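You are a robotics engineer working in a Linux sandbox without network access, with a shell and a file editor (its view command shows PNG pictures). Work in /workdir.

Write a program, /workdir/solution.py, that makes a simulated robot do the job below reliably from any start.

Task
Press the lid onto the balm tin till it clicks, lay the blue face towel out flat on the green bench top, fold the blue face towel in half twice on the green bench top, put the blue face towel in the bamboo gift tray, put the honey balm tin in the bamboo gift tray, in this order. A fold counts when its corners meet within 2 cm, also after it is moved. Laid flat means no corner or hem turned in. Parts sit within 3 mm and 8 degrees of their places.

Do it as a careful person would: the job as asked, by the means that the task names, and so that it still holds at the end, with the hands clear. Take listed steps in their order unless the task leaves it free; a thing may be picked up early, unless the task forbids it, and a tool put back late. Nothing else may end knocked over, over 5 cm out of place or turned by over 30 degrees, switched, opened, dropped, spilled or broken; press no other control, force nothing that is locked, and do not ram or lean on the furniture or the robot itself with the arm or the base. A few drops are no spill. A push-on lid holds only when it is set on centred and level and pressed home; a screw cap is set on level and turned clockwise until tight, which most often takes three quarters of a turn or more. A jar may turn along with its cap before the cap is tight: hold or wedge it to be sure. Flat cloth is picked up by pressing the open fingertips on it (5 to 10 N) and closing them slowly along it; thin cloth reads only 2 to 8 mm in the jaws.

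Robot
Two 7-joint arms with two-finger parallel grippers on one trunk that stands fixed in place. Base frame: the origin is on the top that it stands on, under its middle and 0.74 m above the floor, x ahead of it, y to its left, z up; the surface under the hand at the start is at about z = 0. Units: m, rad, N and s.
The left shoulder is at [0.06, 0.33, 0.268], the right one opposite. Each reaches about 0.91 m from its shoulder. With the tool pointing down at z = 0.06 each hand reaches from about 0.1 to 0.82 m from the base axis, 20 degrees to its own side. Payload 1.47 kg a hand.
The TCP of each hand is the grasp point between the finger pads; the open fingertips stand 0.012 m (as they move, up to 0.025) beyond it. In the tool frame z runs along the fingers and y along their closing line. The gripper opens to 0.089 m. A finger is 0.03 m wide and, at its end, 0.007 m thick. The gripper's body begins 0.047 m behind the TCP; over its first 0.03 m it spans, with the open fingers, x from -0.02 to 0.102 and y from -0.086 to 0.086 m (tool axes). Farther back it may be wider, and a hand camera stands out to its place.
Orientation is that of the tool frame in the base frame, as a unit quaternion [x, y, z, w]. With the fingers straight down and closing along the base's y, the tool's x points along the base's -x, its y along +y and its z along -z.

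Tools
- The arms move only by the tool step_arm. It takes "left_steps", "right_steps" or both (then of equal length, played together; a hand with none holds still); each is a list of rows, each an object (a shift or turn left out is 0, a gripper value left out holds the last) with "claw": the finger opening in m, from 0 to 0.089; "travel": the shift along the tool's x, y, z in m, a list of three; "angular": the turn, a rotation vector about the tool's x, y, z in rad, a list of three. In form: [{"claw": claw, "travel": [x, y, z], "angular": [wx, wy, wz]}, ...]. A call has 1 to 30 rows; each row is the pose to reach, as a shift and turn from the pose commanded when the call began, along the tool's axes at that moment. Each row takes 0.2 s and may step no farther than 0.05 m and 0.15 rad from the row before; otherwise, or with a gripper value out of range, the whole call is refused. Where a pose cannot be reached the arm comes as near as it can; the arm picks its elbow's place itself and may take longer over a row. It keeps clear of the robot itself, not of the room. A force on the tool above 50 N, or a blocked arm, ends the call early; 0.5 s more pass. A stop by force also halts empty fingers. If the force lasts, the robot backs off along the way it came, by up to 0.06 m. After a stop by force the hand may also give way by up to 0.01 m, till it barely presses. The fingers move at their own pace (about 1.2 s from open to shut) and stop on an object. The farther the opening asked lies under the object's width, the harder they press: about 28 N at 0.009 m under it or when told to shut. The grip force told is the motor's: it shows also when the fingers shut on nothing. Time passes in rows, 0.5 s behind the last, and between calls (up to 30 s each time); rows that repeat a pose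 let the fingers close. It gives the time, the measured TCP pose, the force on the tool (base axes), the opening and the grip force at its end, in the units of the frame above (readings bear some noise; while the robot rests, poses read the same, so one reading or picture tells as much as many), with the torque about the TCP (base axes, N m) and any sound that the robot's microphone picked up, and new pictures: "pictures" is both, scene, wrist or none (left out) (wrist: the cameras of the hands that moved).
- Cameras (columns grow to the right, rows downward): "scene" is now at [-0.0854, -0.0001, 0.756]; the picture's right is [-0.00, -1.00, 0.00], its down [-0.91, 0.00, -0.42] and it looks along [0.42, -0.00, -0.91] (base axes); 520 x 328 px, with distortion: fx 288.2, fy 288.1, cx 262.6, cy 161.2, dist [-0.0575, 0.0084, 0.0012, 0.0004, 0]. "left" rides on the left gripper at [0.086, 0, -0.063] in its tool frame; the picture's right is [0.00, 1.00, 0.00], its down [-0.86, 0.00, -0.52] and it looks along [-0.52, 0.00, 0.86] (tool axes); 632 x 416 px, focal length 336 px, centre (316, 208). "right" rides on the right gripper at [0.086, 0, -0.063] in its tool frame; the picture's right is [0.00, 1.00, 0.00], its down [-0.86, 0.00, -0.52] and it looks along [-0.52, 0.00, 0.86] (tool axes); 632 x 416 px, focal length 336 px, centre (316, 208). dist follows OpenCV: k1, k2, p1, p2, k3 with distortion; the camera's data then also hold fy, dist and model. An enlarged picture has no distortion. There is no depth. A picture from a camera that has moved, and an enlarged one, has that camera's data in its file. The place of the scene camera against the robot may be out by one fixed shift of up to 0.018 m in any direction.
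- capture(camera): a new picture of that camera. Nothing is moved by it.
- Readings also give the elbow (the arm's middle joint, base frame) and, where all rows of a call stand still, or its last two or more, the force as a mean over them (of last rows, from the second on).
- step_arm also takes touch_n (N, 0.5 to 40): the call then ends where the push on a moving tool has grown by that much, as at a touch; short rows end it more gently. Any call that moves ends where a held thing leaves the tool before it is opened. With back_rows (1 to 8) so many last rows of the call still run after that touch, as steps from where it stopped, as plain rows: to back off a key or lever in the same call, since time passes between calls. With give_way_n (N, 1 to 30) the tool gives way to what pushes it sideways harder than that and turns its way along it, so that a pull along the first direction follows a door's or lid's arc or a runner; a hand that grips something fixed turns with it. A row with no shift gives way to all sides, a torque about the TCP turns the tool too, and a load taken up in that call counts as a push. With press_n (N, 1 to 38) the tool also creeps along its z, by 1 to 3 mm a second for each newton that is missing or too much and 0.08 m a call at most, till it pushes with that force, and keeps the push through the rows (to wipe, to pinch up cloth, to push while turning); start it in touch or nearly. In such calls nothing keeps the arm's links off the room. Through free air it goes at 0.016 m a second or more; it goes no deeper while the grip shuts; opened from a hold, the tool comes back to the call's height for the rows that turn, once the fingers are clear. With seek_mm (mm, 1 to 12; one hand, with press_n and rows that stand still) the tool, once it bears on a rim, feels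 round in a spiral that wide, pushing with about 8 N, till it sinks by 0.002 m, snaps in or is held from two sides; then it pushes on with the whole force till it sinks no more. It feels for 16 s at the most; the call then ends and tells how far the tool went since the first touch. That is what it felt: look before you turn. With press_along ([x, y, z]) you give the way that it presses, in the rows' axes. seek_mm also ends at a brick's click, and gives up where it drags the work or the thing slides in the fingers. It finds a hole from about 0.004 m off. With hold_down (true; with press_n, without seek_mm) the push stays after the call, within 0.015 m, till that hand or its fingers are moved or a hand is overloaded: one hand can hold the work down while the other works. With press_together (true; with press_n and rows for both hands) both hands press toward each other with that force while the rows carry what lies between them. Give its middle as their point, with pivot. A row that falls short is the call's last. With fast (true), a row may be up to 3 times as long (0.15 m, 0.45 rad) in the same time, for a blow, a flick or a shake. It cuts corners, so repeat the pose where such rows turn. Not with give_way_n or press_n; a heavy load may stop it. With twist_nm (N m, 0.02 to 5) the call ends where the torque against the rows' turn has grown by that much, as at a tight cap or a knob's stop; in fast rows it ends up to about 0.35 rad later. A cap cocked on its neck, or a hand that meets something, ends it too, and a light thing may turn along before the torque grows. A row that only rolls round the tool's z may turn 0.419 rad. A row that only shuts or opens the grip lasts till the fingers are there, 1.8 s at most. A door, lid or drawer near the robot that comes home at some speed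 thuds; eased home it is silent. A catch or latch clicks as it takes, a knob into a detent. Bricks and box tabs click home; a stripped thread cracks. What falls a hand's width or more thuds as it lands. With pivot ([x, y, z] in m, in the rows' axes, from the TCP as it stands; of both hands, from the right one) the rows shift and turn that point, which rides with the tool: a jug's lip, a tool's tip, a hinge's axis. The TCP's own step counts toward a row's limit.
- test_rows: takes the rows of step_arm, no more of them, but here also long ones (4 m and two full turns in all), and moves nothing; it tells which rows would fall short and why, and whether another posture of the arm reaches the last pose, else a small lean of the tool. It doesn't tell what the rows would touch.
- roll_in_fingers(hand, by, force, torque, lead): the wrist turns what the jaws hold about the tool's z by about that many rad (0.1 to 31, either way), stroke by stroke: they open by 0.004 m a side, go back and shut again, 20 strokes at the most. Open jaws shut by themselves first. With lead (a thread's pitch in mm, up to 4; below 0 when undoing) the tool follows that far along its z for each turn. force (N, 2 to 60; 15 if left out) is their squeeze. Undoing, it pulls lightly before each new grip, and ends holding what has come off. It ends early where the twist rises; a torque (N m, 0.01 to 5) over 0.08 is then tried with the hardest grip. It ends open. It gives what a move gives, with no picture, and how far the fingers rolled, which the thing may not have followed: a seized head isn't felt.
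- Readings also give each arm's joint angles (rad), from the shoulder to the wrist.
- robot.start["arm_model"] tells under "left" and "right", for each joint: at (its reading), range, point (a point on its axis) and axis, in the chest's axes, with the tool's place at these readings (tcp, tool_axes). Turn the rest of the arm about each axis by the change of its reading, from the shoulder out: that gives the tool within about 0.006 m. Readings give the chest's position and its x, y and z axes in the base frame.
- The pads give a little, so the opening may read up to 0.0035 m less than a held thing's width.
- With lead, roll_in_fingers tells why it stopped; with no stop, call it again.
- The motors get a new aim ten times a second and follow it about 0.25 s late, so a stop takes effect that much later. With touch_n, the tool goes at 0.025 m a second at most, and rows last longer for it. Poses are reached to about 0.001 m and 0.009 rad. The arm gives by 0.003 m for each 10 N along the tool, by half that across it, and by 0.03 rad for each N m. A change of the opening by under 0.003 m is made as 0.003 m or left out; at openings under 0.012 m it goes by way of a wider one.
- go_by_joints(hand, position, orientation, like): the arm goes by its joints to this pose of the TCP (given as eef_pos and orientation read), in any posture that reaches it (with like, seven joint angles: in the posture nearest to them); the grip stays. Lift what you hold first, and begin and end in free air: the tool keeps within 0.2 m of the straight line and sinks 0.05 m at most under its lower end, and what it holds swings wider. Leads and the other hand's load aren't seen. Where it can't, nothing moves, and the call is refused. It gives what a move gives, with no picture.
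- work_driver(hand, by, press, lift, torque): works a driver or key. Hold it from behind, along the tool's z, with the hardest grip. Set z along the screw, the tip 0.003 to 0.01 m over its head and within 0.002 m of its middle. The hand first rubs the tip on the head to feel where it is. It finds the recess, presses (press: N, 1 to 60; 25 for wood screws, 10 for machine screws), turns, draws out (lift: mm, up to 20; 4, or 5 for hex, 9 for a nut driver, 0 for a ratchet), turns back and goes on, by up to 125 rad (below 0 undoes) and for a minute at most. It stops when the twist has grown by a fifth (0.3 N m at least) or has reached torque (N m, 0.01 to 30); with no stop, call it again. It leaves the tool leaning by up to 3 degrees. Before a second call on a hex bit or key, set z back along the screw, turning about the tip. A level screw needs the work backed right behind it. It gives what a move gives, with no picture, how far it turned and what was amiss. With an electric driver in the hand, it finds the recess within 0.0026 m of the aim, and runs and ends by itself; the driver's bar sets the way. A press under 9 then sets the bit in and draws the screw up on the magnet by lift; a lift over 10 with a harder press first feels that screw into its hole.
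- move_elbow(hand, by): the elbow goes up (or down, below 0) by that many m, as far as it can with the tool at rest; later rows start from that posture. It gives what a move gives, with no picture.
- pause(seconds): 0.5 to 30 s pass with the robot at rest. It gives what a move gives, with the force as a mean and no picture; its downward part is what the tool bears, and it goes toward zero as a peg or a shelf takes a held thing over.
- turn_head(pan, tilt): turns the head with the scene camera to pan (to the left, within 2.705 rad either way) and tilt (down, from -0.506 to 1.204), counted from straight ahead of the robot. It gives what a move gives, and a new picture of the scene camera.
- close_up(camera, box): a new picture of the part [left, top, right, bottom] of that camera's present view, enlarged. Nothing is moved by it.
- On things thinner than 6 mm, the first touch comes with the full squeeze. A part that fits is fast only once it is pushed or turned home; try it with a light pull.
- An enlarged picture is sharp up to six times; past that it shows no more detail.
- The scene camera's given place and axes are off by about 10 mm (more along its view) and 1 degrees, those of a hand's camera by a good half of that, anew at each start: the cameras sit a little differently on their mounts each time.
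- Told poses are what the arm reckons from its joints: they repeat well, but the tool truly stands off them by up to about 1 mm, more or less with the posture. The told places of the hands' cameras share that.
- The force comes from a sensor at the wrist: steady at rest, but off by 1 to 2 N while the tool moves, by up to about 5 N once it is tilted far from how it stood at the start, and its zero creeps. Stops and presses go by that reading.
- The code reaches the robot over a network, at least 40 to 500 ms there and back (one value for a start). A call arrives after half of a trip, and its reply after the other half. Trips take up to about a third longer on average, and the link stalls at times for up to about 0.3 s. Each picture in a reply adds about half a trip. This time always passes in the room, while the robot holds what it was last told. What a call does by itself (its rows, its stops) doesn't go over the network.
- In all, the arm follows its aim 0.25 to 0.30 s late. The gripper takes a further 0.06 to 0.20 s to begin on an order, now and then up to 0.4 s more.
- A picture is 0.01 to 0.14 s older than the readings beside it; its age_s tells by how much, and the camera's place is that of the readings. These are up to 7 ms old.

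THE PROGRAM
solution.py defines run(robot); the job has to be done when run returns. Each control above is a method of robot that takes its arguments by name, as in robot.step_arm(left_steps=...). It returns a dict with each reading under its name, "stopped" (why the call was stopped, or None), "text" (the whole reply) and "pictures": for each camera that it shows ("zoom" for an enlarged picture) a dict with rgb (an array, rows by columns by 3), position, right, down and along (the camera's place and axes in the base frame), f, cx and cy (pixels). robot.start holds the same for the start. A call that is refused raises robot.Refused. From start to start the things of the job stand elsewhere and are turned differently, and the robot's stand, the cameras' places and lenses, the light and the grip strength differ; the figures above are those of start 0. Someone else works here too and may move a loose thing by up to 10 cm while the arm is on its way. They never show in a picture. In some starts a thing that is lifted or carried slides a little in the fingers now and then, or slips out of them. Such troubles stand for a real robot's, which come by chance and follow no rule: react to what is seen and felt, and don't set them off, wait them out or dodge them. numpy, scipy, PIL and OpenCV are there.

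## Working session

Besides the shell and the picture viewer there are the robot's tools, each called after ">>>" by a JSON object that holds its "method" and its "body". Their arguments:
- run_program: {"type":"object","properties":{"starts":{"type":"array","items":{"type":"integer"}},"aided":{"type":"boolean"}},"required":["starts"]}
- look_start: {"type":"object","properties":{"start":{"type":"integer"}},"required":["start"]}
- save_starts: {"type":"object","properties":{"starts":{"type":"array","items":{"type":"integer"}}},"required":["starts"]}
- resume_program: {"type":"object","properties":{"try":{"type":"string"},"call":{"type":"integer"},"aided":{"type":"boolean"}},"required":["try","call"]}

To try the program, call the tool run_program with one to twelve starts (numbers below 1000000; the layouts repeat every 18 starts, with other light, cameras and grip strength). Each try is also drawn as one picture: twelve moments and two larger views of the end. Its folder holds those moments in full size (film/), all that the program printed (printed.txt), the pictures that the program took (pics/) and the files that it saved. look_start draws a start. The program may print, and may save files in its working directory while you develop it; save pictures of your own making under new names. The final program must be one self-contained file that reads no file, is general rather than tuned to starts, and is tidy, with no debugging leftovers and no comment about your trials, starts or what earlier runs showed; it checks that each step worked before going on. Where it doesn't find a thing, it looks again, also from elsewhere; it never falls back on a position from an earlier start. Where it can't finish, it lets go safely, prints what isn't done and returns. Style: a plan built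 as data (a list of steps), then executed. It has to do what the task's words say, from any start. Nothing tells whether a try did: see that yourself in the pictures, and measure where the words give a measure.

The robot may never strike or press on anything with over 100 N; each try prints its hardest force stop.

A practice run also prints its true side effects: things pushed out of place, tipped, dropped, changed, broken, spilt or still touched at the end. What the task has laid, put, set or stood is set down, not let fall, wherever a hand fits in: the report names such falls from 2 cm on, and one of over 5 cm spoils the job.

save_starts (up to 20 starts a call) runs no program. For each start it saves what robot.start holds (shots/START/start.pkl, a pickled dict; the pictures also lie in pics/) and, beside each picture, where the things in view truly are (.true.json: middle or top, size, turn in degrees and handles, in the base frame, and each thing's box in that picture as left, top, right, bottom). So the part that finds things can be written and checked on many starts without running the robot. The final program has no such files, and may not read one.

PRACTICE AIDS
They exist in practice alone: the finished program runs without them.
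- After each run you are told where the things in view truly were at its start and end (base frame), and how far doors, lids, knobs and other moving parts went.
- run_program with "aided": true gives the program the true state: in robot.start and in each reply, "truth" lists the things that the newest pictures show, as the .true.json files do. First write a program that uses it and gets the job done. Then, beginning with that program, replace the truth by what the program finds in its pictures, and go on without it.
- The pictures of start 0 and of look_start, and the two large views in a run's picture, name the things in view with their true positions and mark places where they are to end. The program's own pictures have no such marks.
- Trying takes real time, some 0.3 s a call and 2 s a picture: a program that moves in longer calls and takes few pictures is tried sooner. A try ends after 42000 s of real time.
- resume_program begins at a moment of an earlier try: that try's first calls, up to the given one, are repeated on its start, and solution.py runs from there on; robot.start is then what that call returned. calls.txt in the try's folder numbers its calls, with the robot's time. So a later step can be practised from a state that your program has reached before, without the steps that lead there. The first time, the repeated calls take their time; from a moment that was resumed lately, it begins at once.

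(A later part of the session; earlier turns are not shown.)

```bash
cd /workdir && cat src/e_tin.py src/z_plan.py
```

```text
# ---------------------------------------------------------------- the tin and its lid

DISC_WIDTH = 0.054
GRIP_DEPTH = {"lid": 0.0105, "tin": 0.019}      # of the fingertips under the top
HEIGHT = {"lid": 0.012, "tin": 0.026, "shut": 0.028}
BOARD_TOP = 0.01


def disc_grip(place, z, heading, lean):
    """The pose for a round thing, leaning back about the closing line, with the fingers' lowest edge at z."""
    xy = np.asarray(place)[:2] - 0.025 * lean * way(heading)
    return pose(xy, z + 0.015 * np.sin(lean) - shortening(DISC_WIDTH), heading, -lean * way(heading))


def least_lean(place, heading):
    return next((a for a in np.arange(0, 0.58, 0.025) if overreach("left", disc_grip(place, 0, heading, a)) == 0), None)


class Tin:
    """The left hand's work on the tin. Once it is shut, it is known by its lid."""

    def __init__(self, rig, bench):
        self.rig, self.bench = rig, bench
        self.spot, self.fast = None, False

    def choose_grip(self, kind, place, slope, lean):
        """The heading and lean that keep the fingers clear of other things and across the thing's slope."""
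        options = []
        for turn in np.arange(-1.5, 1.51, 0.15):
            heading = azimuth("left", place) + turn
            needed = least_lean(place, heading)
            line = across(way(heading))
            if needed is None or gap(place, BASE["left"]) - 0.086 * abs(np.sin(turn)) < 0.088:
                continue
            room = min(room_to_post(backed(disc_grip(place, 0, heading, max(needed, lean)), by)) for by in (0, 0.1))
            if room < 0.027 or gap(place, HEAD_POST) < 0.097:
                continue
            fingers = np.array([[place[:2] + side * out * line + along * way(heading)
                                 for out in (0.036, 0.041, 0.046) for along in (-0.015, 0, 0.015)] for side in (-1, 1)])
            cost = (((~self.bench.bare[cell(fingers)]).mean(1) ** 2).sum() + 6 * abs(slope @ line) + needed + 0.1 * abs(turn)
                    + 30 * beyond(0.05, room))
            for name, other in self.bench.discs.items():
                cost += 200 * (name != kind) * beyond(0.036, np.linalg.norm(fingers - other[:2], axis=-1).min())
            options.append((cost, heading, max(needed, lean)))
        if not options:
            raise Trouble(f"the {kind} is out of reach")
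        return min(options)[1:]

    def sight(self, kind, lean=0.0):
        """Hovers over the lid or tin, which may have been moved, till it lies right under the fingers."""
        lost = None
        for _ in range(4):
            place = self.bench.find_disc(kind)
            if lost is not None and gap(place, lost) < 0.015:
                place = self.tip_over(place)
            heading, slant = self.choose_grip(kind, place, np.zeros(2), lean)
            hover = in_reach("left", backed(disc_grip(place, place[2], heading, slant), 0.09))
            seen = find_discs(self.bench.look_from("left", hover))
            del self.bench.discs[kind]
            self.bench.discs.update({name: disc["place"] for name, disc in seen.items()})
            if kind in seen and gap(seen[kind]["place"], place) < 0.025:
                return seen[kind]
            lost = None if kind in seen else place
        raise Trouble(f"the {kind} is not where it showed")

    def tip_over(self, place):
        """A face that shows from aside but not from above stands on its rim: nudges it onto its back; gives its new place."""
        side = unit(self.bench.view.place[:2] - place[:2])
        heading = nearest_heading("left", place, angle(side))
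        start, end = (in_reach("left", pose(place[:2] + by * side, DISC_WIDTH - 0.01, heading)) for by in (0.045, -0.025))
        self.rig.travel({"left": start}, claw=0.0)
        self.rig.move({"left": end}, step=0.005, touch_n=4)
        return np.r_[place[:2] - 0.05 * side, HEIGHT["shut"]]

    def squeeze(self):
        self.rig.set_claw(["left"], 0.03)
        self.check_hold()

    def check_hold(self):
        if not 0.046 < self.rig.width("left") < 0.06:
            raise Trouble("the left hand holds neither tin nor lid")

    def pick(self, kind, depth, lean=0.0):
        """Takes the lid or tin; gives the lean of the grip."""
        disc = self.sight(kind, lean)
        place = disc["place"]
        heading, lean = self.choose_grip(kind, place, disc["slope"], lean)
        grip = disc_grip(place, max(0.0015, place[2] - depth), heading, lean)
        self.rig.move({"left": self.rig.arc("left", backed(grip, 0.07), 0) + [backed(grip, depth + 0.008)]}, claw=0.074)
        if self.rig.move({"left": grip}, step=0.004, touch_n=3):
            short = self.rig.pose("left")[2] - grip[2]
            if short > depth - 0.006:
                raise Trouble(f"a finger came down on the {kind}")
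            self.rig.move({"left": raised(grip, grip[2] + short + 0.0045)})
        self.squeeze()
        return lean

    def carry(self, goal, standing):
        """Takes the held thing to a pose, no higher than what lies on the way calls for.
        `standing` is the hand's height at which the thing would stand on the bench."""
        places = rows_along({"left": self.rig.pose("left")}, {"left": self.rig.arc("left", goal, 0)}, 0.02)["left"]
        tops = [TRAY_RIM for p in places if self.bench.tray.holds(p, -0.045)]
        tops += [disc[2] for disc in self.bench.discs.values() for p in places if gap(p, disc) < 0.075]
        self.rig.travel({"left": goal}, height=standing + max([BOARD_TOP] + tops) + 0.009, step=0.03)

    def lift(self, kind, depth, spot, heading):
        """Takes the lid or tin; gives the hand's pose that would stand it on a spot of the bench."""
        lean = self.pick(kind, depth, least_lean(spot, heading))
        height = self.bench.discs.pop(kind)[2] - HEIGHT["shut" if self.fast else kind]
        if self.fast:
            self.bench.discs.clear()
        return raised(disc_grip(spot, 0, heading, lean), self.rig.pose("left")[2] - max(0, height))

    def set_down(self, drop, press=None):
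        """Lowers the held thing till it bears, and lets go."""
        self.check_hold()
        here = self.rig.pose("left")
        if not self.rig.move({"left": raised(here, here[2] - drop)}, step=0.0025, touch_n=2):
            raise Trouble("nothing bore the thing that was set down")
        self.check_hold()
        if press:
            self.rig.call("step_arm", left_steps=[{}] * 4, press_n=press)
        self.rig.set_claw(["left"], self.rig.width("left") + 0.022)

    def move_to(self, kind, depth, spot, heading):
        """Stands the lid or tin on a spot of the bench."""
        down = self.lift(kind, depth, spot, heading)
        self.carry(raised(down, max(down[2] + 0.019, self.rig.pose("left")[2] + 0.01)), down[2])
        self.set_down(0.045)
        self.bench.discs[kind] = np.r_[spot, HEIGHT[kind]]

    def centre(self, spot, z, heading):
        """Squeezes a thing from two sides, which centres it under the hand; ends holding it."""
        for turn in (np.pi / 4, -np.pi / 4):
            self.rig.set_claw(["left"], 0.08)
            self.rig.move({"left": disc_grip(spot, z, heading + turn, 0)})
            self.squeeze()

    def work_spot(self, kind, other):
        """A free spot near the lid or tin and apart from the other one; for the tin, out of the towel's way if there is one."""
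        cost = (away(self.bench.find_disc(kind)) + 20 * beyond(0.28, away(BASE["left"])) + 20 * beyond(0.115, away(other))
                + 0.5 * (kind == "tin") * (GRID[..., 1] < self.bench.zone()[1] + 0.16))
        return self.bench.free_spot(0.06, 0.24, cost)

    def lay_lid_aside(self):
        spot = self.work_spot("lid", self.spot)
        self.move_to("lid", GRIP_DEPTH["lid"], spot, azimuth("left", self.spot))
        return spot

    def lid_lies_on(self):
        return self.spot is not None and gap(self.bench.find_disc("lid"), self.spot) < 0.045

    def stand(self):
        """Stands the open tin level on a known spot of the bench."""
        if self.lid_lies_on():
            self.lay_lid_aside()
        self.spot = None
        spot = self.work_spot("tin", self.bench.find_disc("lid"))
        heading = azimuth("left", spot)
        self.move_to("tin", GRIP_DEPTH["tin"], spot, heading)
        self.centre(spot, 0.008, heading)
        self.rig.set_claw(["left"], 0.08)
        self.spot = spot

    def stands(self):
        if self.spot is None or self.lid_lies_on():
            return False
        tin = self.sight("tin")
        return gap(tin["place"], self.spot) < 0.006 and tin["place"][2] < HEIGHT["tin"] + 0.008

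    def cover(self):
        """Sets the lid on the tin, centred and level."""
        heading = azimuth("left", self.spot)
        self.centre(self.lay_lid_aside(), 0.002, heading)
        del self.bench.discs["lid"]
        self.carry(disc_grip(self.spot, HEIGHT["tin"] + 0.008, heading - np.pi / 4, 0), self.rig.pose("left")[2])
        self.rig.clicked = False
        self.set_down(0.03, press=5)
        self.bench.discs["lid"] = np.r_[self.spot, HEIGHT["shut"]]

    def covered(self):
        lid = self.sight("lid")
        return (gap(lid["place"], self.spot) < 0.007 and abs(lid["place"][2] - HEIGHT["shut"] - 0.001) < 0.006
                and np.linalg.norm(lid["slope"]) < 0.1)

    def press(self):
        """Pushes on the lid's middle with the shut fingertips, harder and harder, till it clicks.
        Without a click the lid is lifted aside: the tin comes along only if it is fast."""
        over = pose(self.sight("lid")["place"], HEIGHT["shut"] + 0.012, self.rig.pose("left")[3])
        self.rig.move({"left": raised(over, 0.07)}, claw=0.0, rest=5)
        self.rig.move({"left": over})
        self.rig.move({"left": raised(over, HEIGHT["shut"] - 0.004)}, step=0.0025, touch_n=3)
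        for force in (12, 22, 31, 38):
            self.rig.call("step_arm", left_steps=[{}] * 7, press_n=force)
            if self.rig.clicked:
                break
        self.rig.move({"left": raised(over, 0.07)})
        if not self.rig.clicked:
            self.lay_lid_aside()
        lid = self.sight("lid")
        self.fast = lid["place"][2] > 0.02 and np.linalg.norm(lid["slope"]) < 0.1

    def shut(self):
        return self.fast

    def set_aside(self):
        if not self.aside():
            cost = (10 * beyond(0.22, away(BASE["left"])) + 50 * beyond(self.bench.zone()[1] + 0.17, GRID[..., 1])
                    + away(self.spot))
            spot = self.bench.free_spot(0.045, 0.14, cost)
            self.move_to("lid", GRIP_DEPTH["tin"], spot, azimuth("left", spot))
            self.sight("lid")

    def aside(self):
        return self.bench.find_disc("lid")[1] > self.bench.zone()[1] + 0.13

    def place_in_tray(self):
        """The middle of the widest stretch of the tray's floor that the towel leaves free."""
        cloth = find_cloth(self.bench.find_tray(), 0.02)
        if cloth is None:
            raise Trouble("the towel is not in sight in the tray")
        tray, half = self.bench.tray, TRAY_INSIDE[1] / 2
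        covered = tray.local(cloth.points)[:, 1]
        free, end = max((half - covered.max(), 1), (half + covered.min(), -1))
        return end * (half - np.clip(free / 2, DISC_WIDTH / 2 + 0.005, 0.05))

    def pack(self):
        """Carries the shut tin low along the tray's near side, lifts it over the rim and stands it beside the towel."""
        left = self.place_in_tray()
        tray = self.bench.tray
        spot, front = tray.at(0, left), tray.at(-TRAY_INSIDE[0] / 2 - 0.055, left)
        heading = nearest_heading("left", spot, angle(tray.length))
        down = self.lift("lid", GRIP_DEPTH["tin"], spot, heading)
        self.carry(in_reach("left", pose(front, down[2] + 0.019, heading)), down[2])
        over = raised(down, down[2] + TRAY_RIM + 0.01)
        inside = raised(down, down[2] + TRAY_FLOOR + 0.012)
        self.rig.move({"left": [raised(self.rig.pose("left"), over[2]), over, inside]}, step=0.025)
        self.set_down(0.03)
        self.bench.discs["lid"] = np.r_[spot, HEIGHT["shut"] + TRAY_FLOOR]

    def packed(self):
        lid = self.sight("lid")
        return (self.bench.tray.holds(lid["place"], DISC_WIDTH / 2 - 0.005) and np.linalg.norm(lid["slope"]) < 0.14
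                and abs(lid["place"][2] - HEIGHT["shut"] - TRAY_FLOOR) < 0.009)


# ---------------------------------------------------------------- the plan

Step = namedtuple("Step", "name do check tries rescue", defaults=[None])


def make_plan(rig):
    bench = Bench(rig)
    tin, towel = Tin(rig, bench), Towel(rig, bench)
    return [
        Step("find the bench's edges and the tray", bench.survey, bench.surveyed, 2),
        Step("stand the tin on the bench", tin.stand, tin.stands, 6),
        Step("set the lid on the tin", tin.cover, tin.covered, 6),
        Step("press the lid till it clicks", tin.press, tin.shut, 4),
        Step("set the tin out of the towel's way", tin.set_aside, tin.aside, 4),
        Step("lay the towel out flat", towel.spread, towel.flat, 24, towel.let_go),
        Step("fold the towel in half", towel.fold_once, towel.folded_once, 7, towel.let_go),
        Step("fold the towel in half again", towel.fold_twice, towel.folded_twice, 6, towel.let_go),
        Step("put the towel in the tray", towel.pack, towel.packed, 4, towel.let_go),
        Step("put the tin in the tray", tin.pack, tin.packed, 4),
        Step("take the hands clear", bench.park, bench.clear, 2),
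    ]


def attempt(action):
    """Carries an action out; gives its result, or the trouble that ended it. A view that can't be made sense of is one too."""
    try:
        return action()
    except (Trouble, ValueError, ArithmeticError, LookupError, cv2.error) as trouble:
        print(f"  trouble: {trouble}")
        return trouble


def holds(step):
    result = attempt(step.check)
    return not isinstance(result, Exception) and bool(result)


def execute(plan, rig):
    """Does the steps in order. After each, it falls back to the last step whose result still holds.
    Gives the steps that are not done."""
    done, tries = 0, Counter()
    while done < len(plan) and tries[done] < plan[done].tries:
        step = plan[done]
        tries[done] += 1
        print(step.name)
        if isinstance(attempt(step.do), Exception):
            for action in filter(None, (step.rescue, rig.set_free)):
                attempt(action)
        done += 1
        while done and not holds(plan[done - 1]):
            done -= 1
    return plan[done:]


def run(robot):
    rig = Rig(robot)
    plan = make_plan(rig)
    undone = execute(plan, rig)
    if undone:
        attempt(rig.set_free)
        attempt(plan[-1].do)
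        print("Not done: " + "; ".join(step.name for step in undone))
    else:
        print("The job is done.")
```

```bash
cd /workdir && cat src/f_towel.py
```

```text
# ---------------------------------------------------------------- the towel

HOVER = 0.085
INWARD = {"left": -np.pi / 2, "right": np.pi / 2}      # from each hand to the other, while both hold the towel
TRAILING = [(0, 0.49), (0.08, 0.435), (0.25, 0.355), (0.37, 0.245)]                           # to the right and up
LAYING = [(0.03, 1.0), (0.25, 0.91), (0.56, 0.68), (0.86, 0.37), (1.05, 0.12), (1.12, 0.06)]  # ahead and up, in towel widths
NEAREST = 0.16                                         # that the towel may hang ahead of the robot
LEAST_SPREAD = (0.3, 0.55, 0.8, 0.85, 0.85, np.inf)    # for one more round by a hem, after so many in a row
SHARP = 1.15                                           # a corner that opens by less is a bunched tip
STEEPEST = 0.32                                        # lean of a hand that shuts on a pile

# How the towel is pinched at a hem when it lies in so many layers: its sides, the grip's distance from the corner,
# the opening, the lean and the push, and the opening down to which the inner finger keeps its place.
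Pile = namedtuple("Pile", "sides inset width lean push swept")
PILES = {1: Pile((TOWEL_WIDTH, TOWEL_LENGTH), 0.02, 0.038, 0.087, 7, None),
         2: Pile((0.146, 0.421), 0.045, 0.046, 0.135, 7, 0.02),
         4: Pile((0.149, 0.209), 0.06, 0.088, 0.13, 10, 0.032)}
PACKED_SIDES = (0.148, 0.192)

# How it is folded from there: the hands' course (share of the way, height) and their lean at its end, how far the pinch
# drags the towel, and how far short of their goal and aside of it the fingers let go. The first fold is laid a little
# aside, because the outer layer of the second one comes out short by the crease's girth.
Fold = namedtuple("Fold", "course roll drag short aside")
FOLDS = {1: Fold([(0.03, 0.04), (0.2, 0.08), (0.45, 0.09), (0.7, 0.06), (0.86, 0.04), (1, 0.024)],
                 0.15, 0.015, 0.031, {"left": 0.01, "right": -0.007}),
         2: Fold([(0.03, 0.04), (0.2, 0.10), (0.45, 0.13), (0.7, 0.09), (0.86, 0.055), (0.95, 0.045), (1, 0.032)],
                 0.45, 0.0, 0.032, {"right": 0.002})}

Grip = namedtuple("Grip", "pose width push")


def sweep(start, width, last):
    """The poses and openings of a leaning hand that shuts or opens at the end of a pile. The finger on the pile stays
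    where it is, so that the layers don't slide on each other; the other one sweeps along the bench."""
    line = across(way(start[3]))
    onto, lean = line * np.sign(line @ start[4:]), abs(line @ start[4:])

    def inner_tip(p, opening):
        return backed(p, shortening(opening))[:3] + opening / 2 * axes(p)[:, 1] * np.sign(axes(p)[:2, 1] @ onto)

    openings = np.linspace(width, last, round(abs(width - last) / 0.005) + 1)
    leans = np.minimum(STEEPEST, lean * (width + 0.007) / (openings + 0.007))
    tilted = [start + np.r_[0, 0, 0, 0, (there - lean) * onto] for there in leans]
    poses = [p + np.r_[inner_tip(start, width) - inner_tip(p, opening), 0, 0, 0] for p, opening in zip(tilted, openings)]
    return poses, list(openings)


class Towel:
    """Both hands' work on the towel."""

    def __init__(self, rig, bench):
        self.rig, self.bench = rig, bench
        self.place, self.cloth, self.corners = None, None, None
        self.twist = {}             # of each holding hand's heading against the way to the other grip
        self.hung_by = None         # where the point lies that the towel last hung by: the tip farthest from it is a true corner
        self.missed = []            # where grips led to nothing
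        self.tip_rounds, self.hem_rounds = 0, 0     # in a row

    def look(self, z):
        """Looks down on the whole towel."""
        self.bench.park("left")
        middle = self.bench.zone() - [TOWEL_WIDTH / 2, TOWEL_LENGTH / 2]
        places = [middle - [0.04, 0.08] if self.place is None else self.place, middle, middle + [0, 0.25], middle - [0.12, 0]]
        bounds = [0.3, self.rig.walls[1] + 0.22], [self.rig.walls[0] - 0.15, 0.2]
        for height in (0.48, 0.5, 0.56, 0.6, 0.6, 0.6, 0.6):
            xy = np.clip((places.pop(0) if places else middle) + [0.02, 0], *bounds)
            cloth = find_cloth(self.bench.look_from("right", looking_down("right", xy, height)), z)
            if cloth and cloth.whole:
                self.cloth, self.place = cloth, cloth.middle
                return cloth
            if cloth:
                places.insert(0, (cloth.points.min(0) + cloth.points.max(0)) / 2)
        raise Trouble("the towel is not in sight as a whole")

    def lies_in(self, layers, stray=0.012, margins=(0.016, 0.016), border=0.024):
        """Looks whether the towel lies in its zone as a rectangle of so many layers, with its length across the bench."""
        self.cloth = None
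        quad, misfit = self.look(0.002 + 0.003 * layers).quad()
        self.corners = [Corner(quad[i], [unit(quad[j % 4] - quad[i]) for j in (i - 1, i + 1)]) for i in range(4)]
        sides, inside = np.linalg.norm(np.roll(quad, -1, 0) - quad, axis=1).reshape(2, 2), self.bench.zone() - quad
        slack = 0.01 * layers + np.array([0.03, 0.05])
        return (misfit < stray and (np.abs(sides - PILES[layers].sides) < margins).all() and self.cloth.smooth(border)
                and abs(self.leftward()[0]) < 0.16 + 0.01 * layers
                and (inside > -slack).all() and (inside < slack.max() + (TOWEL_WIDTH, TOWEL_LENGTH)).all())

    def leftward(self):
        near_left, far_left, far_right, near_right = self.corners
        return unit(near_left.place + far_left.place - near_right.place - far_right.place)

    def hindrance(self, hand, p, width=0.02):
        """How far a pose is out of the arm's reach, or too near to a wall for the hand to come and go."""
        return overreach(hand, p) + 2 * max(self.rig.crowding(there, width) for there in (p, backed(p, HOVER)))

    def grip(self, hand, xy, along, later, width, push, lean=(0.0, 0.0)):
        """A pinch that closes across `along`, such that the wrist can turn that to a later pose's heading."""
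        options = []
        for twist in np.pi * np.arange(-2, 3):
            heading = later[3] + wrap(angle(along) - later[3]) + twist
            winding = max(abs(heading - azimuth(hand, xy)), abs(later[3] + twist - azimuth(hand, later)))
            for tilt in np.arange(-0.6, 0.61, 0.025) if winding < 3 else []:
                grip = Grip(pose(xy, 0, heading, lean + tilt * way(heading)), width, push)
                cost = 5 * beyond(winding, 2.3) + 0.5 * (twist != 0) + 50 * self.hindrance(hand, *grip[:2]) + abs(tilt)
                options.append((cost, twist, grip))
        _, self.twist[hand], grip = min(options, key=lambda option: option[0])
        return grip

    def tip_grip(self, hand, corner, along, later):
        """The pinch that scoops up a whole tip, with both fingers on the bench."""
        return self.grip(hand, corner.place + 0.035 * corner.inward, along, later, 0.065 if corner.opening < SHARP else 0.08, 7)

    def top_grip(self, hand, corner, along, later):
        """The pinch for a pleat of the top layer alone, with both fingers on the cloth."""
        return self.grip(hand, corner.place + 0.065 * corner.inward, along, later, 0.04, 7)

    def hem_grip(self, hand, corner, along, later, layers=1):
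        """The pinch for a hem, with one finger beside it on the bench and one on the cloth."""
        hem = max(corner.edges, key=lambda edge: edge @ along)
        onto = across(hem) * np.sign(across(hem) @ corner.inward)
        pile = PILES[layers]
        xy = corner.place + pile.inset * hem + (pile.width / 2 - (0.007 if layers == 1 else 0.008)) * onto
        return self.grip(hand, xy, along, later, pile.width, pile.push, pile.lean * onto)

    def sight(self, hand, corner, layers=1):
        """The corner as the hand over it sees it."""
        patches = cloth_patches(self.bench.look(hand), 0.002 + 0.003 * layers)
        near = [c for patch in patches for c in patch.corners(15 if layers == 1 else 24)
                if gap(c.place, corner.place) < 0.03 and c.inward @ corner.inward > 0.7]
        if not near:
            raise Trouble("the towel's corner is not where it showed")
        return min(near, key=lambda c: gap(c.place, corner.place))

    def take(self, corners, plan, later, layers=1):
        """Looks at the corners from close by and pinches them; `plan` gives the hands' grips for them."""
        grips = plan(corners)
        self.rig.travel({hand: backed(grip.pose, HOVER) for hand, grip in grips.items()}, rest=1,
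                        claw={hand: grip.width for hand, grip in grips.items()}, ahead=self.outlook(grips, later))
        self.pinch(plan({hand: self.sight(hand, corner, layers) for hand, corner in corners.items()}), later, layers)

    def outlook(self, grips, later):
        return {hand: [backed(p, -0.015), in_reach(hand, raised(p, 0.1)), later[hand] + [0, 0, 0, self.twist[hand], 0, 0]]
                for hand, (p, _, _) in grips.items()}

    def pinch(self, grips, later, layers=1):
        """Sets the open fingertips down and closes them slowly while they press."""
        widths = {hand: grip.width for hand, grip in grips.items()}

        def down_to(*heights):
            return {hand: [backed(p, z - shortening(width)) for z in heights] for hand, (p, width, _) in grips.items()}

        self.rig.move(down_to(0.06, 0.03), step=0.02, claw=widths, rest=1, ahead=self.outlook(grips, later))
        self.rig.move(down_to(-0.006), step=0.005, touch_n=2.5)
        push = max(grip.push for grip in grips.values())
        if layers == 1:
            self.rig.call("step_arm", press_n=push,
                          **{hand + "_steps": [{"claw": width}] * 3 + [{"claw": width / 2}] for hand, width in widths.items()})
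        else:
            (hand, width), = widths.items()
            poses, openings = sweep(self.rig.pose(hand), width, PILES[layers].swept)
            self.rig.step({hand: poses[:1] * 3 + poses}, {hand: [width] * 3 + openings}, press_n=push)
        self.rig.set_claw(grips, 0, press_n=push)
        self.check_hold(*grips)

    def check_hold(self, *hands):
        for hand in hands:
            if not self.rig.holds(hand):
                raise Trouble(f"the {hand} hand doesn't hold the towel")

    def release(self, *hands, width=0.02):
        self.rig.set_claw(hands, max(width, *(self.rig.width(hand) + 0.012 for hand in hands)))
        self.rig.move({hand: in_reach(hand, backed(self.rig.pose(hand), 0.07)) for hand in hands}, step=0.025)

    def ease_off(self, hand):
        """Pins the held pile down with the inner finger and swings the other one away, so that the layers unbend in place."""
        self.rig.move({hand: raised(self.rig.pose(hand), 0.0)}, step=0.004, touch_n=3)
        self.rig.call("step_arm", press_n=8, **{hand + "_steps": [{}] * 3})
        poses, openings = sweep(self.rig.pose(hand), self.rig.width(hand), 0.085)
        self.rig.step({hand: poses[1:]}, {hand: openings[1:]}, press_n=8)
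        self.rig.move({hand: raised(self.rig.pose(hand), 0.08)}, step=0.02)

    def let_go(self):
        """Lays the towel down on the bench, drawn out away from the robot, if it is in the air."""
        held = {hand: self.rig.pose(hand) for hand in SIDE if self.rig.holds(hand) and self.rig.pose(hand)[2] > 0.06}
        if not held:
            return
        if len(held) == 1:
            self.bench.park(*SIDE.keys() - held)
        (x, y), middle = self.bench.zone(), np.mean(list(held.values()), axis=0)
        y, z = (min(y - 0.1, -0.12), 0.4) if len(held) == 1 else (y - TOWEL_LENGTH / 2, max(middle[2], 0.1))
        course = (max(0.2, x - 0.36), z), (x - 0.06, 0.05)
        self.rig.move({hand: [in_reach(hand, raised(p, max(p[2], 0.75 * z)))]
                       + [in_reach(hand, pose((ahead, y + p[1] - middle[1]), up, p[3])) for ahead, up in course]
                       for hand, p in held.items()}, step=0.03)
        self.release(*held, width=0.05)
        self.place, self.hung_by, self.missed = np.array([x - 0.2, y]), np.array([x - 0.06, y]), []

    def take_tip(self, hand, corner, later, grip):
        self.take({hand: corner}, lambda seen: {hand: grip(hand, seen[hand], seen[hand].inward, later[hand])}, later)

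    def hem_grips(self, corners, later):
        along = unit(corners["left"].place - corners["right"].place)
        return {hand: (self.tip_grip if corner.opening < SHARP else self.hem_grip)(hand, corner, -SIDE[hand] * along, later[hand])
                for hand, corner in corners.items()}

    def take_hem(self, corners, later):
        """Pinches a hem near both its ends."""
        self.take(corners, lambda seen: self.hem_grips(seen, later), later)

    def held_at(self, x, z, span, twist):
        """The poses of both hands that hold a stretch of the towel across the middle of its zone."""
        middle = self.bench.zone()[1] - TOWEL_LENGTH / 2
        return {hand: in_reach(hand, pose((x, middle + SIDE[hand] * span / 2), z, INWARD[hand] + twist.get(hand, 0)), way(0))
                for hand in SIDE}

    def lay(self, longest, depth, last):
        """Hangs the towel up between the hands, draws it taut and lays it down away from the robot."""
        first = max(NEAREST, last - 1.12 * depth)
        here = {hand: self.rig.pose(hand) for hand in SIDE}
        apart = np.linalg.norm((here["left"] - here["right"])[:3])
        hung = self.held_at(first, 1.1 * depth, min(apart, longest - 0.01) - 0.01, self.twist)
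        self.rig.move({hand: [in_reach(hand, raised(here[hand], max(0.1, here[hand][2]))),
                              in_reach(hand, hung[hand] + (here[hand] - hung[hand]) * [0.5, 0.15, 0, 0.5, 0.5, 0.5]), hung[hand]]
                       for hand in SIDE}, step=0.035, rest=2)
        self.rig.move(self.held_at(first, 1.1 * depth, longest, self.twist), step=0.004, touch_n=2)
        self.check_hold(*SIDE)
        span = gap(self.rig.pose("left"), self.rig.pose("right")) - 0.004
        path = [self.held_at(first + (last - first) * ahead / 1.12, up * depth, span, self.twist) for ahead, up in LAYING]
        self.rig.move({hand: [poses[hand] for poses in path] for hand in SIDE}, step=0.03)
        self.release(*SIDE)
        self.place, self.hung_by, self.missed = self.bench.zone() - [depth / 2, TOWEL_LENGTH / 2], path[-1]["right"][:2], []

    def misses(self, corner):
        return sum(gap(corner.place, place) < 0.03 for place in self.missed)

    def lay_by_tips(self, cloth, layered):
        """Lifts the towel by a tip, trails it over the bench and lays it out by that tip and the trailing one."""
        later, origin = self.held_at(0.2, 0.3, 0.45, {}), cloth.middle if self.hung_by is None else self.hung_by

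        def merit(tip):
            distance = tip.place @ (1, 0.2 * (cloth.spread < 0.35)) if layered else gap(tip.place, origin)
            hindrance = self.hindrance("right", *self.tip_grip("right", tip, tip.inward, later["right"])[:2])
            return distance - 0.02 * tip.opening - 0.15 * self.misses(tip) - 10 * hindrance

        tip = max(cloth.corners(), key=merit, default=None)
        if tip is None:
            raise Trouble("the towel shows no corner")
        self.tip_rounds, self.hem_rounds = self.tip_rounds + 1, 0
        self.missed.append(tip.place)
        start = self.bench.zone() - [0.2, 0.02]
        grip = self.top_grip if layered or self.tip_rounds % 3 == 0 else self.tip_grip
        self.take_tip("right", tip, {"right": pose(start, 0.49, INWARD["right"])}, grip)
        for lower, least in ((0, 0.22), (0.14, 0.28)):
            tip = self.trail([pose(start - [0, by], z - lower, INWARD["right"] + self.twist["right"]) for by, z in TRAILING])
            if tip and tip.place[1] - self.rig.pose("right")[1] > least:
                self.take_tip("left", tip, later, self.tip_grip)
                return self.lay(0.47, 0.24, self.bench.zone()[0] - 0.045)
        self.let_go()

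    def trail(self, poses):
        """Hangs the towel from the right hand and draws it along the bench; gives the tip that trails."""
        self.bench.park("left")
        here, poses = self.rig.pose("right"), [in_reach("right", p) for p in poses]
        rising = [raised(here, max(here[2], 0.12)), raised((here + poses[0]) / 2, poses[0][2] - 0.09)]
        self.rig.move({"right": [in_reach("right", p) for p in rising] + poses[:1]}, rest=3, ahead={"right": poses})
        self.rig.move({"right": poses}, step=0.035)
        self.check_hold("right")
        cloth = find_cloth(self.bench.look_from("left", looking_down("left", poses[0][:2] - [0, 0.02], 0.33)))
        return max(cloth.corners() if cloth else [], key=lambda c: c.place[1], default=None)

    def long_hem(self, cloth):
        """The corners at the ends of a long hem that lies open on top and within reach, if there is one."""
        later, options = self.held_at(0.2, 0.3, 0.37, {}), []
        for pair in combinations(cloth.corners(), 2):
            left, right = sorted(pair, key=lambda c: -c.place[1])
            misfit, openings = abs(gap(left.place, right.place) - TOWEL_LENGTH), sorted(c.opening for c in pair)
            if (misfit > (0.03 if self.hem_rounds else 0.06) or not SHARP < openings[1] < 2.0
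                    or left.place[1] - right.place[1] < 0.2):
                continue
            corners, edge = {"left": left, "right": right}, cloth.edge_along(left.place, right.place)
            grips = self.hem_grips(corners, later)
            hindrance = max(self.hindrance(hand, *grip[:2]) for hand, grip in grips.items())
            if edge > 0.015 and hindrance < 0.012 and self.misses(left) + self.misses(right) < 4:
                lean = max(np.linalg.norm(grip.pose[4:]) for grip in grips.values())
                options.append((misfit + hindrance + 0.02 * lean + 0.025 * (openings[0] < SHARP) - min(edge, 0.04), corners))
        return min(options, key=lambda option: option[0])[1] if options else None

    def fetch(self, cloth):
        """Lifts the towel off the tray by a pleat and lays it on the bench."""
        tray = self.bench.tray
        inside = [tray.at(ahead, left) for ahead in (-0.04, 0, 0.04) for left in np.arange(-0.24, 0.12, 0.02)
                  if abs(left + 0.165) > 0.04]
        xy = max(inside, key=lambda p: cloth.depth(p) - 0.03 * sum(gap(p, place) < 0.02 for place in self.missed))
        self.missed.append(xy)
        later = {"left": pose(xy, 0.3, -0.6)}
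        grips = {"left": self.grip("left", xy, tray.axes[0], later["left"], 0.04, 6)}
        self.bench.park("right")
        self.rig.travel({"left": backed(grips["left"].pose, HOVER)}, claw=0.04)
        self.pinch(grips, later)
        self.rig.move({"left": raised(self.rig.pose("left"), 0.1)})
        self.let_go()

    def spread(self):
        """One round towards a flat towel: by a long hem if one shows and hems have been of use so far, else by two tips."""
        cloth = self.cloth or self.look(0.005)
        if sum(self.bench.tray.holds(point, 0) for point in cloth.points) > 60:
            return self.fetch(cloth)
        quad, stray = cloth.quad()
        layered = stray < 0.025 and cloth.spread < 0.75 and all(
            abs(unit(quad[i] - quad[i - 1]) @ unit(quad[i - 1] - quad[i - 2])) < 0.3 for i in range(4))
        corners = None if layered or cloth.spread < LEAST_SPREAD[self.hem_rounds] else self.long_hem(cloth)
        if corners is None:
            return self.lay_by_tips(cloth, layered)
        self.missed += [corner.place for corner in corners.values()]
        self.take_hem(corners, self.held_at(0.2, 0.3, 0.37, {}))
        self.lay(TOWEL_LENGTH - 0.02, TOWEL_WIDTH, self.bench.zone()[0] - 0.02)
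        self.tip_rounds, self.hem_rounds = 0, self.hem_rounds + 1

    def flat(self):
        return self.lies_in(1)

    def fold(self, goals, ahead, layers):
        """Carries the held corners over to the goal corners, lets them down there and lets go."""
        starts, fold = {hand: self.rig.pose(hand) for hand in goals}, FOLDS[layers]

        def course(corners):
            ways = {}
            for hand, corner in corners.items():
                start, hem = starts[hand], min(corner.edges, key=lambda edge: abs(edge @ ahead))
                end = corner.place + (PILES[layers].inset + fold.aside[hand]) * hem - fold.short * ahead
                roll = -(fold.roll + start[4:] @ ahead) * ahead
                poses = [pose(start[:2] + share * (end - start[:2]), z, start[3], start[4:] + min(1, share / 0.7) * roll)
                         for share, z in fold.course]
                ways[hand] = [in_reach(hand, p, across(ahead), self.hindrance) for p in poses]
            return ways

        dragged = {hand: Corner(corner.place - fold.drag * ahead, corner.edges) for hand, corner in goals.items()}
        self.rig.move({hand: poses[:-1] for hand, poses in course(dragged).items()}, step=0.025, rest=2)
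        seen = {hand: self.sight(hand, corner, layers) for hand, corner in dragged.items()}
        self.rig.move({hand: poses[-1] for hand, poses in course(seen).items()}, step=0.01)
        self.check_hold(*goals)
        self.release(*goals, width=0.015 + 0.005 * layers)
        self.place = np.mean([corner.place for corner in goals.values()], axis=0) - 0.08 * ahead

    def fold_once(self):
        """Folds the near hem onto the far one."""
        near_left, far_left, far_right, near_right = self.corners
        goals = {"left": far_left, "right": far_right}
        later = {hand: pose(goal.place, 0, INWARD[hand]) for hand, goal in goals.items()}
        self.take_hem({"left": near_left, "right": near_right}, later)
        self.fold(goals, unit(far_left.place + far_right.place - near_left.place - near_right.place), 1)

    def folded_once(self):
        return self.lies_in(2, 0.012, (0.009, 0.013))

    def take_end(self, hand, corner, towards, layers, later):
        """Pinches all layers of a short side."""
        along = unit(towards.place - corner.place)
        self.take({hand: corner},
                  lambda seen: {hand: self.hem_grip(hand, seen[hand], along, pose(later, 0, angle(along)), layers)},
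                  {hand: in_reach(hand, pose(later, 0.06, angle(along)))}, layers)

    def fold_twice(self):
        """Folds the left end onto the right one, so that the crease faces the tray."""
        near_left, far_left, far_right, _ = self.corners
        self.take_end("right", far_left, near_left, 2, far_right.place)
        self.fold({"right": far_right}, -self.leftward(), 2)

    def folded_twice(self):
        return self.lies_in(4, 0.014, (0.009, 0.016), 0.018)

    def pack(self):
        """Draws the folded towel over the tray's rim and lets it down inside. It is held by its crease, so that all
        layers trail straight behind the hand, and let down only at the end, so that the floor doesn't hold one back."""
        near_left, far_left, far_right, _ = self.corners
        self.bench.find_tray()
        tray, ahead = self.bench.tray, self.leftward()
        hand = "left" if overreach("left", pose((near_left.place + far_left.place) / 2, 0, 0)) < 0.015 else "right"
        self.bench.park(*SIDE.keys() - {hand})
        self.take_end(hand, far_left, near_left, 4, tray.middle)
        if self.rig.width(hand) < 0.012:
            raise Trouble(f"the {hand} hand doesn't hold all four layers")
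        held = self.rig.pose(hand)
        turn = wrap(angle(tray.length) - angle(ahead))
        aside = gap(near_left.place, far_left.place) / 2 - PILES[4].inset
        end = gap(far_left.place, far_right.place) - TRAY_INSIDE[1] / 2 - 0.03
        lean = Rotation.from_rotvec([0, 0, turn]).apply(np.r_[held[4:], 0])[:2]
        path = [in_reach(hand, pose(tray.at(aside, left), z, held[3] + turn, lean))
                for left, z in ((-0.32, 0.04), (-0.19, 0.06), (end - 0.007, 0.06), (end, 0.025))
                if left > tray.local(held)[1] + 0.04]
        self.rig.move({hand: [raised(held, 0.03) + np.r_[0.015 * ahead, 0, 0, 0, 0]] + path}, step=0.022)
        self.check_hold(hand)
        self.ease_off(hand)
        self.place = tray.middle

    def packed(self):
        """Looks whether the towel lies inside the tray, still folded."""
        cloth = find_cloth(self.bench.find_tray(), 0.018)
        if cloth is None or not cloth.whole:
            return False
        quad, misfit = cloth.quad()
        sides = np.linalg.norm(np.roll(quad, -1, 0) - quad, axis=1).reshape(2, 2)
        return (self.bench.tray.holds(cloth.points, -0.006) and misfit < 0.015 and cloth.smooth(0.0155)
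                and (np.abs(sides - PACKED_SIDES) < (0.02, 0.03)).all() and self.flush_at(quad[2]))

    def flush_at(self, corner):
        """Looks plumb down on the open corner, where a layer that is drawn out shows as a step."""
        cloth = find_cloth(self.bench.look_from("left", looking_down("left", corner, 0.3)), 0.018)
        return cloth is not None and cloth.smooth(0.0185)
```

```bash
cd /workdir && ls runs | tail -30; ls runs/068_start424 2>/dev/null; sed -n 15,32p runs/068_start424/calls.txt | cut -c1-260; head -20 runs/068_start424/printed.txt; cat dev/ed.py; cat dev/mock.py | head -80
```

```text
068_start421
068_start422
068_start423
068_start424
068_start425
069_start422
070_start422
071_start422
072_start422
073_start192
074_start192
075_start422
076_start422
077_start418
077_start424
077_start426
077_start427
077_start428
077_start429
077_start430
077_start431
077_start432
077_start437
077_start438
077_start440
078_start21
078_start3
078_start39
079_start424
080_start424
calls.txt
film.png
printed.txt
solution.py
15 36.0 s step_arm
16 36.2 s capture
17 40.2 s step_arm
18 40.4 s capture
19 42.8 s step_arm
20 45.0 s step_arm
21 46.7 s step_arm
22 49.9 s step_arm
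23 50.8 s step_arm
24 52.4 s step_arm
25 53.7 s step_arm
26 55.2 s step_arm
27 57.8 s step_arm
28 58.2 s capture
29 60.9 s step_arm
30 61.1 s capture
31 62.5 s step_arm
32 64.6 s step_arm
find the bench's edges and the tray
stand the tin on the bench
  trouble: stopped in row 13 (left hand): the force on the tool passed its limit at 50 N (the readings are from after the stop); the commanded pose is now the measured one
stand the tin on the bench
set the lid on the tin
press the lid till it clicks
set the tin out of the towel's way
lay the towel out flat
lay the towel out flat
fold the towel in half
fold the towel in half again
put the towel in the tray
put the tin in the tray
take the hands clear
The job is done.
def sub(f,a,b):
    s=open(f).read(); assert s.count(a)==1,(f,a,s.count(a)); open(f,'w').write(s.replace(a,b))
def between(f,a,b,new):
    s=open(f).read(); i=s.index(a); j=s.index(b,i) if b else len(s); open(f,'w').write(s[:i]+new+s[j:])
A,B,C,D,T,F,Z=['/workdir/src/'+n+'.py' for n in 'a_core b_sight c_cloth d_work e_tin f_towel z_plan'.split()]
"""Kinematic stand-in: plays the towel's moves with made-up corners and reports the arms' room."""
import sys; sys.path.insert(0,'/workdir/dev')
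from data import *
import time
ns=load_src(); exec(open('/workdir/dev/log.py').read().split('import builtins')[0],ns)
globals().update({k:v for k,v in ns.items() if not k.startswith('__')})
np.set_printoptions(precision=2,suppress=True,linewidth=200)
class Fake:
    class Refused(Exception): pass
    def __init__(s,walls,q):
        s.arms={h:Arm(_MODEL,h) for h in SIDE}; s.walls=walls; s.q=q; s.w=dict.fromkeys(SIDE,0.089); s.log=[]; s.gbj=0; s.calls=0; s.tag=''
        s.start=dict(s.reply(),**_MODEL); s.minroom=1; s.notes=[]; s.held_gbj=0
    def reply(s,stopped=None):
        o={'stopped':stopped}
        for h in SIDE:
            p,t,_,_=s.arms[h].chain(s.q[h]); o.update({h+'_eef_pos':p,h+'_orientation':Rotation.from_matrix(t).as_quat(),h+'_joint angles':s.q[h],h+'_width':s.w[h],h+'_gripper_force':10})
        return o
    def reach(s,h,goal,frame,q):
        a=s.arms[h]
        for _ in range(30):
            p,t,J=a.jacobian(q); e=np.r_[goal-p,cv2.Rodrigues(frame@t.T)[0].ravel()]
            if np.abs(e).max()<1e-4: break
            free=np.ones(7)
            for _ in range(3):
                Jf=J*free; st=Jf.T@np.linalg.solve(Jf@Jf.T+1e-5*np.eye(6),e); st*=min(1,0.1/np.abs(st).max())
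                bad=(q+st>a.range[:,1])|(q+st<a.range[:,0])
                if not bad.any(): break
                free[bad]=0
            q=np.clip(q+st,*a.range.T)
        return q,np.abs(e).max()
    def note(s,h,e):
        r=s.arms[h].strain(s.q[h],Surroundings(s.walls,np.ones(3),np.ones(3)))[0]
        s.post=min(getattr(s,'post',1),gap(s.arms[h].chain(s.q[h])[2][3],(0,0)))
        o='left' if h=='right' else 'right'; P,Q=s.arms[h].chain(s.q[h])[2],s.arms[o].chain(s.q[o])[2]; s.other=min(getattr(s,'other',1),np.linalg.norm(P[4]-Q[3]),np.linalg.norm(P[3]-Q[4]),np.linalg.norm(P[3]-Q[3]))
        if r<s.minroom and s.tag!='survey': s.minroom=r; s.where=s.tag
        if e>0.004: s.notes.append('%s short %s %.3f %s'%(s.tag,h,e,s.q[h]))
    def step_arm(s,touch_n=None,press_n=None,**k):
        s.calls+=1
        for h in SIDE:
            p,t,_,_=s.arms[h].chain(s.q[h])
            for row in k.get(h+'_steps',[]):
                if 'claw' in row: s.w[h]=max(0.005,row['claw'])
                s.q[h],e=s.reach(h,p+t@row.get('travel',np.zeros(3)),t@Rotation.from_rotvec(row.get('angular',np.zeros(3))).as_matrix(),s.q[h]); s.note(h,e)
        return s.reply()
    def go_by_joints(s,hand,position,orientation,like):
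        s.gbj+=1; s.held_gbj+=s.w[hand]<0.01
        s.q[hand],e=s.reach(hand,np.array(position),Rotation.from_quat(orientation).as_matrix(),np.array(like)); s.note(hand,e); return s.reply()
class T_:
    def __init__(s,y): s.right_edge=y
def corner(xy,a,opening=np.pi/2): return Corner(np.array(xy),[way(a-opening/2),way(a+opening/2)])
def rect(far_left,depth,length,turn):
    u,v=way(turn+np.pi),way(turn-np.pi/2); q=[far_left+depth*u,far_left,far_left+length*v,far_left+depth*u+length*v]
    return [Corner(q[i],[unit(q[j%4]-q[i]) for j in (i-1,i+1)]) for i in range(4)]
class C_:
    spread=0.3
    def __init__(s,c): s.c=c; s.middle=np.zeros(2)
    def corners(s): return [s.c]
def trial(walls,edge,seed):
    rng=np.random.default_rng(seed)
    starts=sorted(glob.glob('/workdir/runs/042*/state.jsonl')); st=json.loads(open(starts[seed%len(starts)]).readline())['state']
    f=Fake(np.array(walls),{h:np.array(st[h+'_joint angles']) for h in SIDE}); rig=Rig(f); b=Bench(rig); b.tray=T_(edge); w=Towel(rig,b)
    b.look=lambda h:None; w.sight=lambda h,c,l=1:c
    def do(tag,fn):
        f.tag=tag
        try: fn()
        except Trouble as t:
            f.notes.append('%s: %s'%(tag,t))
            for a in (w.let_go,rig.set_free):
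                try: a()
                except Trouble as t: f.notes.append('rescue: %s'%t)
    def look(xy):
        b.park('left'); b.look_from('right',looking_down('right',np.clip(xy,[0.3,walls[1]+0.22],[walls[0]-0.15,0.2]),0.48))
    do('survey',lambda:b.look_from('right',pose((0.33,-0.25),0.31,2.4))); rig.walls,rig.walls_seen=np.array(walls),True
    do('park',b.park); z=b.zone(); mid=z-[0.15,0.2]
    for k in range(2):
        do('look',lambda:look(mid+rng.uniform(-0.05,0.05,2)))
        tip=corner(rng.uniform((0.18,max(walls[1]+0.16,z[1]-0.5)),(0.28,z[1]-0.25)),rng.uniform(0,1.2),1.0) if k==0 else corner(rng.uniform((0.25,z[1]-0.45),(z[0],z[1])),0,1.4)
        if k: tip=corner(tip.place,angle(mid-tip.place)+rng.uniform(-0.5,0.5),1.4)
        ns['find_cloth']=lambda *a:C_(corner(z-[0.2,0.03],-np.pi/2+rng.uniform(-0.6,0.6),1.0))
        do('tips%d %s'%(k,tip.place),lambda:w.lay_by_tips(C_(tip),False))
```

```bash
cd /workdir && ls runs/079_start424 runs/080_start424 runs/080_start424/* | head -60; cat runs/079_start424/printed.txt | cut -c1-300 | head -30; cat runs/080_start424/printed.txt | cut -c1-300 | head -40
```

```text
runs/080_start424/calls.txt
runs/080_start424/film.png
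runs/080_start424/printed.txt
runs/080_start424/solution.py
runs/080_start424/state.jsonl
runs/080_start424/truth.jsonl

runs/079_start424:
calls.txt
film
film.png
pics
printed.txt
solution.py
state.jsonl
truth.jsonl

runs/080_start424:
calls.txt
film
film.png
pics
printed.txt
solution.py
state.jsonl
truth.jsonl

runs/080_start424/film:
00_45s.png
01_45s.png
02_52s.png
03_52s.png
04_52s.png
05_52s.png
06_52s.png
07_52s.png
08_52s.png
09_52s.png
10_52s.png
11_52s.png

runs/080_start424/pics:
032_left.json
032_left.png
033_scene.json
033_scene.png
[ 0.296  0.306  0.008 -1.445  0.003  0.003] 0.0509 [-0.8, -0.2, 2.8] [ 0.24 -0.34 -0.2   3.06 -0.17  0.41 -1.23] [0.0149, 0.352, 0.562] [ 0.36  -0.3    0.301  0.106 -0.002  0.002] [-0.0329, -0.16, 0.494] clock: 46.7
left_eef_pos: [0.2958, 0.3063, 0.032]
left_orientation: [0.75, -0.661, 0.0, -0.002]
left_wrist_force: [-0.8, -0.2, 2.8]
left_mean force: [-0.5, -0.22, 1.82]
left_ft_torque: [0.03, 0.11, 0.01]
left_width: 0.0509
left_gripper_force: 27.4
left_joint angles: [0.243, -0.339, -0.197, 3.065, -0
{'name': 'honey balm tin', 'centre': [0.296, 0.306, 0.02], 'size': [0.051, 0.051, 0.026], 'yaw': 12.0, 'tilt': 18, 'foot_top_z': [-0.002, 0.041]}
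{'name': 'balm board', 'centre': [0.259, 0.4, 0.004], 'size': [0.17, 0.085, 0.009], 'yaw': -89.0, 'tilt': 0, 'foot_top_z': [0.0, 0.009]}
[0.282 0.551 0.023 0.784 0.    0.004] 0.0509 [0.1, -0.3, -0.6] [-0.52 -0.14 -0.28  2.81 -0.09  0.46  0.07] [0.0612, 0.3469, 0.5648] [ 0.36  -0.299  0.301  0.106 -0.002  0.002] [-0.0329, -0.1599, 0.494] clock: 51.5
left_eef_pos: [0.2821, 0.551, 0.0478]
left_orientation: [0.924, 0.382, 0.001, -0.002]
left_wrist_force: [0.1, -0.3, -0.6]
left_ft_torque: [0.03, 0.01, 0.01]
left_width: 0.0509
left_gripper_force: 27.8
left_joint angles: [-0.52, -0.138, -0.279, 2.808, -0.091, 0.463, 0.068]
left_elbow: [0.
{'name': 'honey balm tin', 'centre': [0.282, 0.551, 0.035], 'size': [0.051, 0.051, 0.026], 'yaw': 139.0, 'tilt': 17, 'foot_top_z': [0.014, 0.057]}
{'name': 'balm board', 'centre': [0.259, 0.4, 0.005], 'size': [0.17, 0.085, 0.009], 'yaw': -89.0, 'tilt': 0, 'foot_top_z': [0.0, 0.009]}
```

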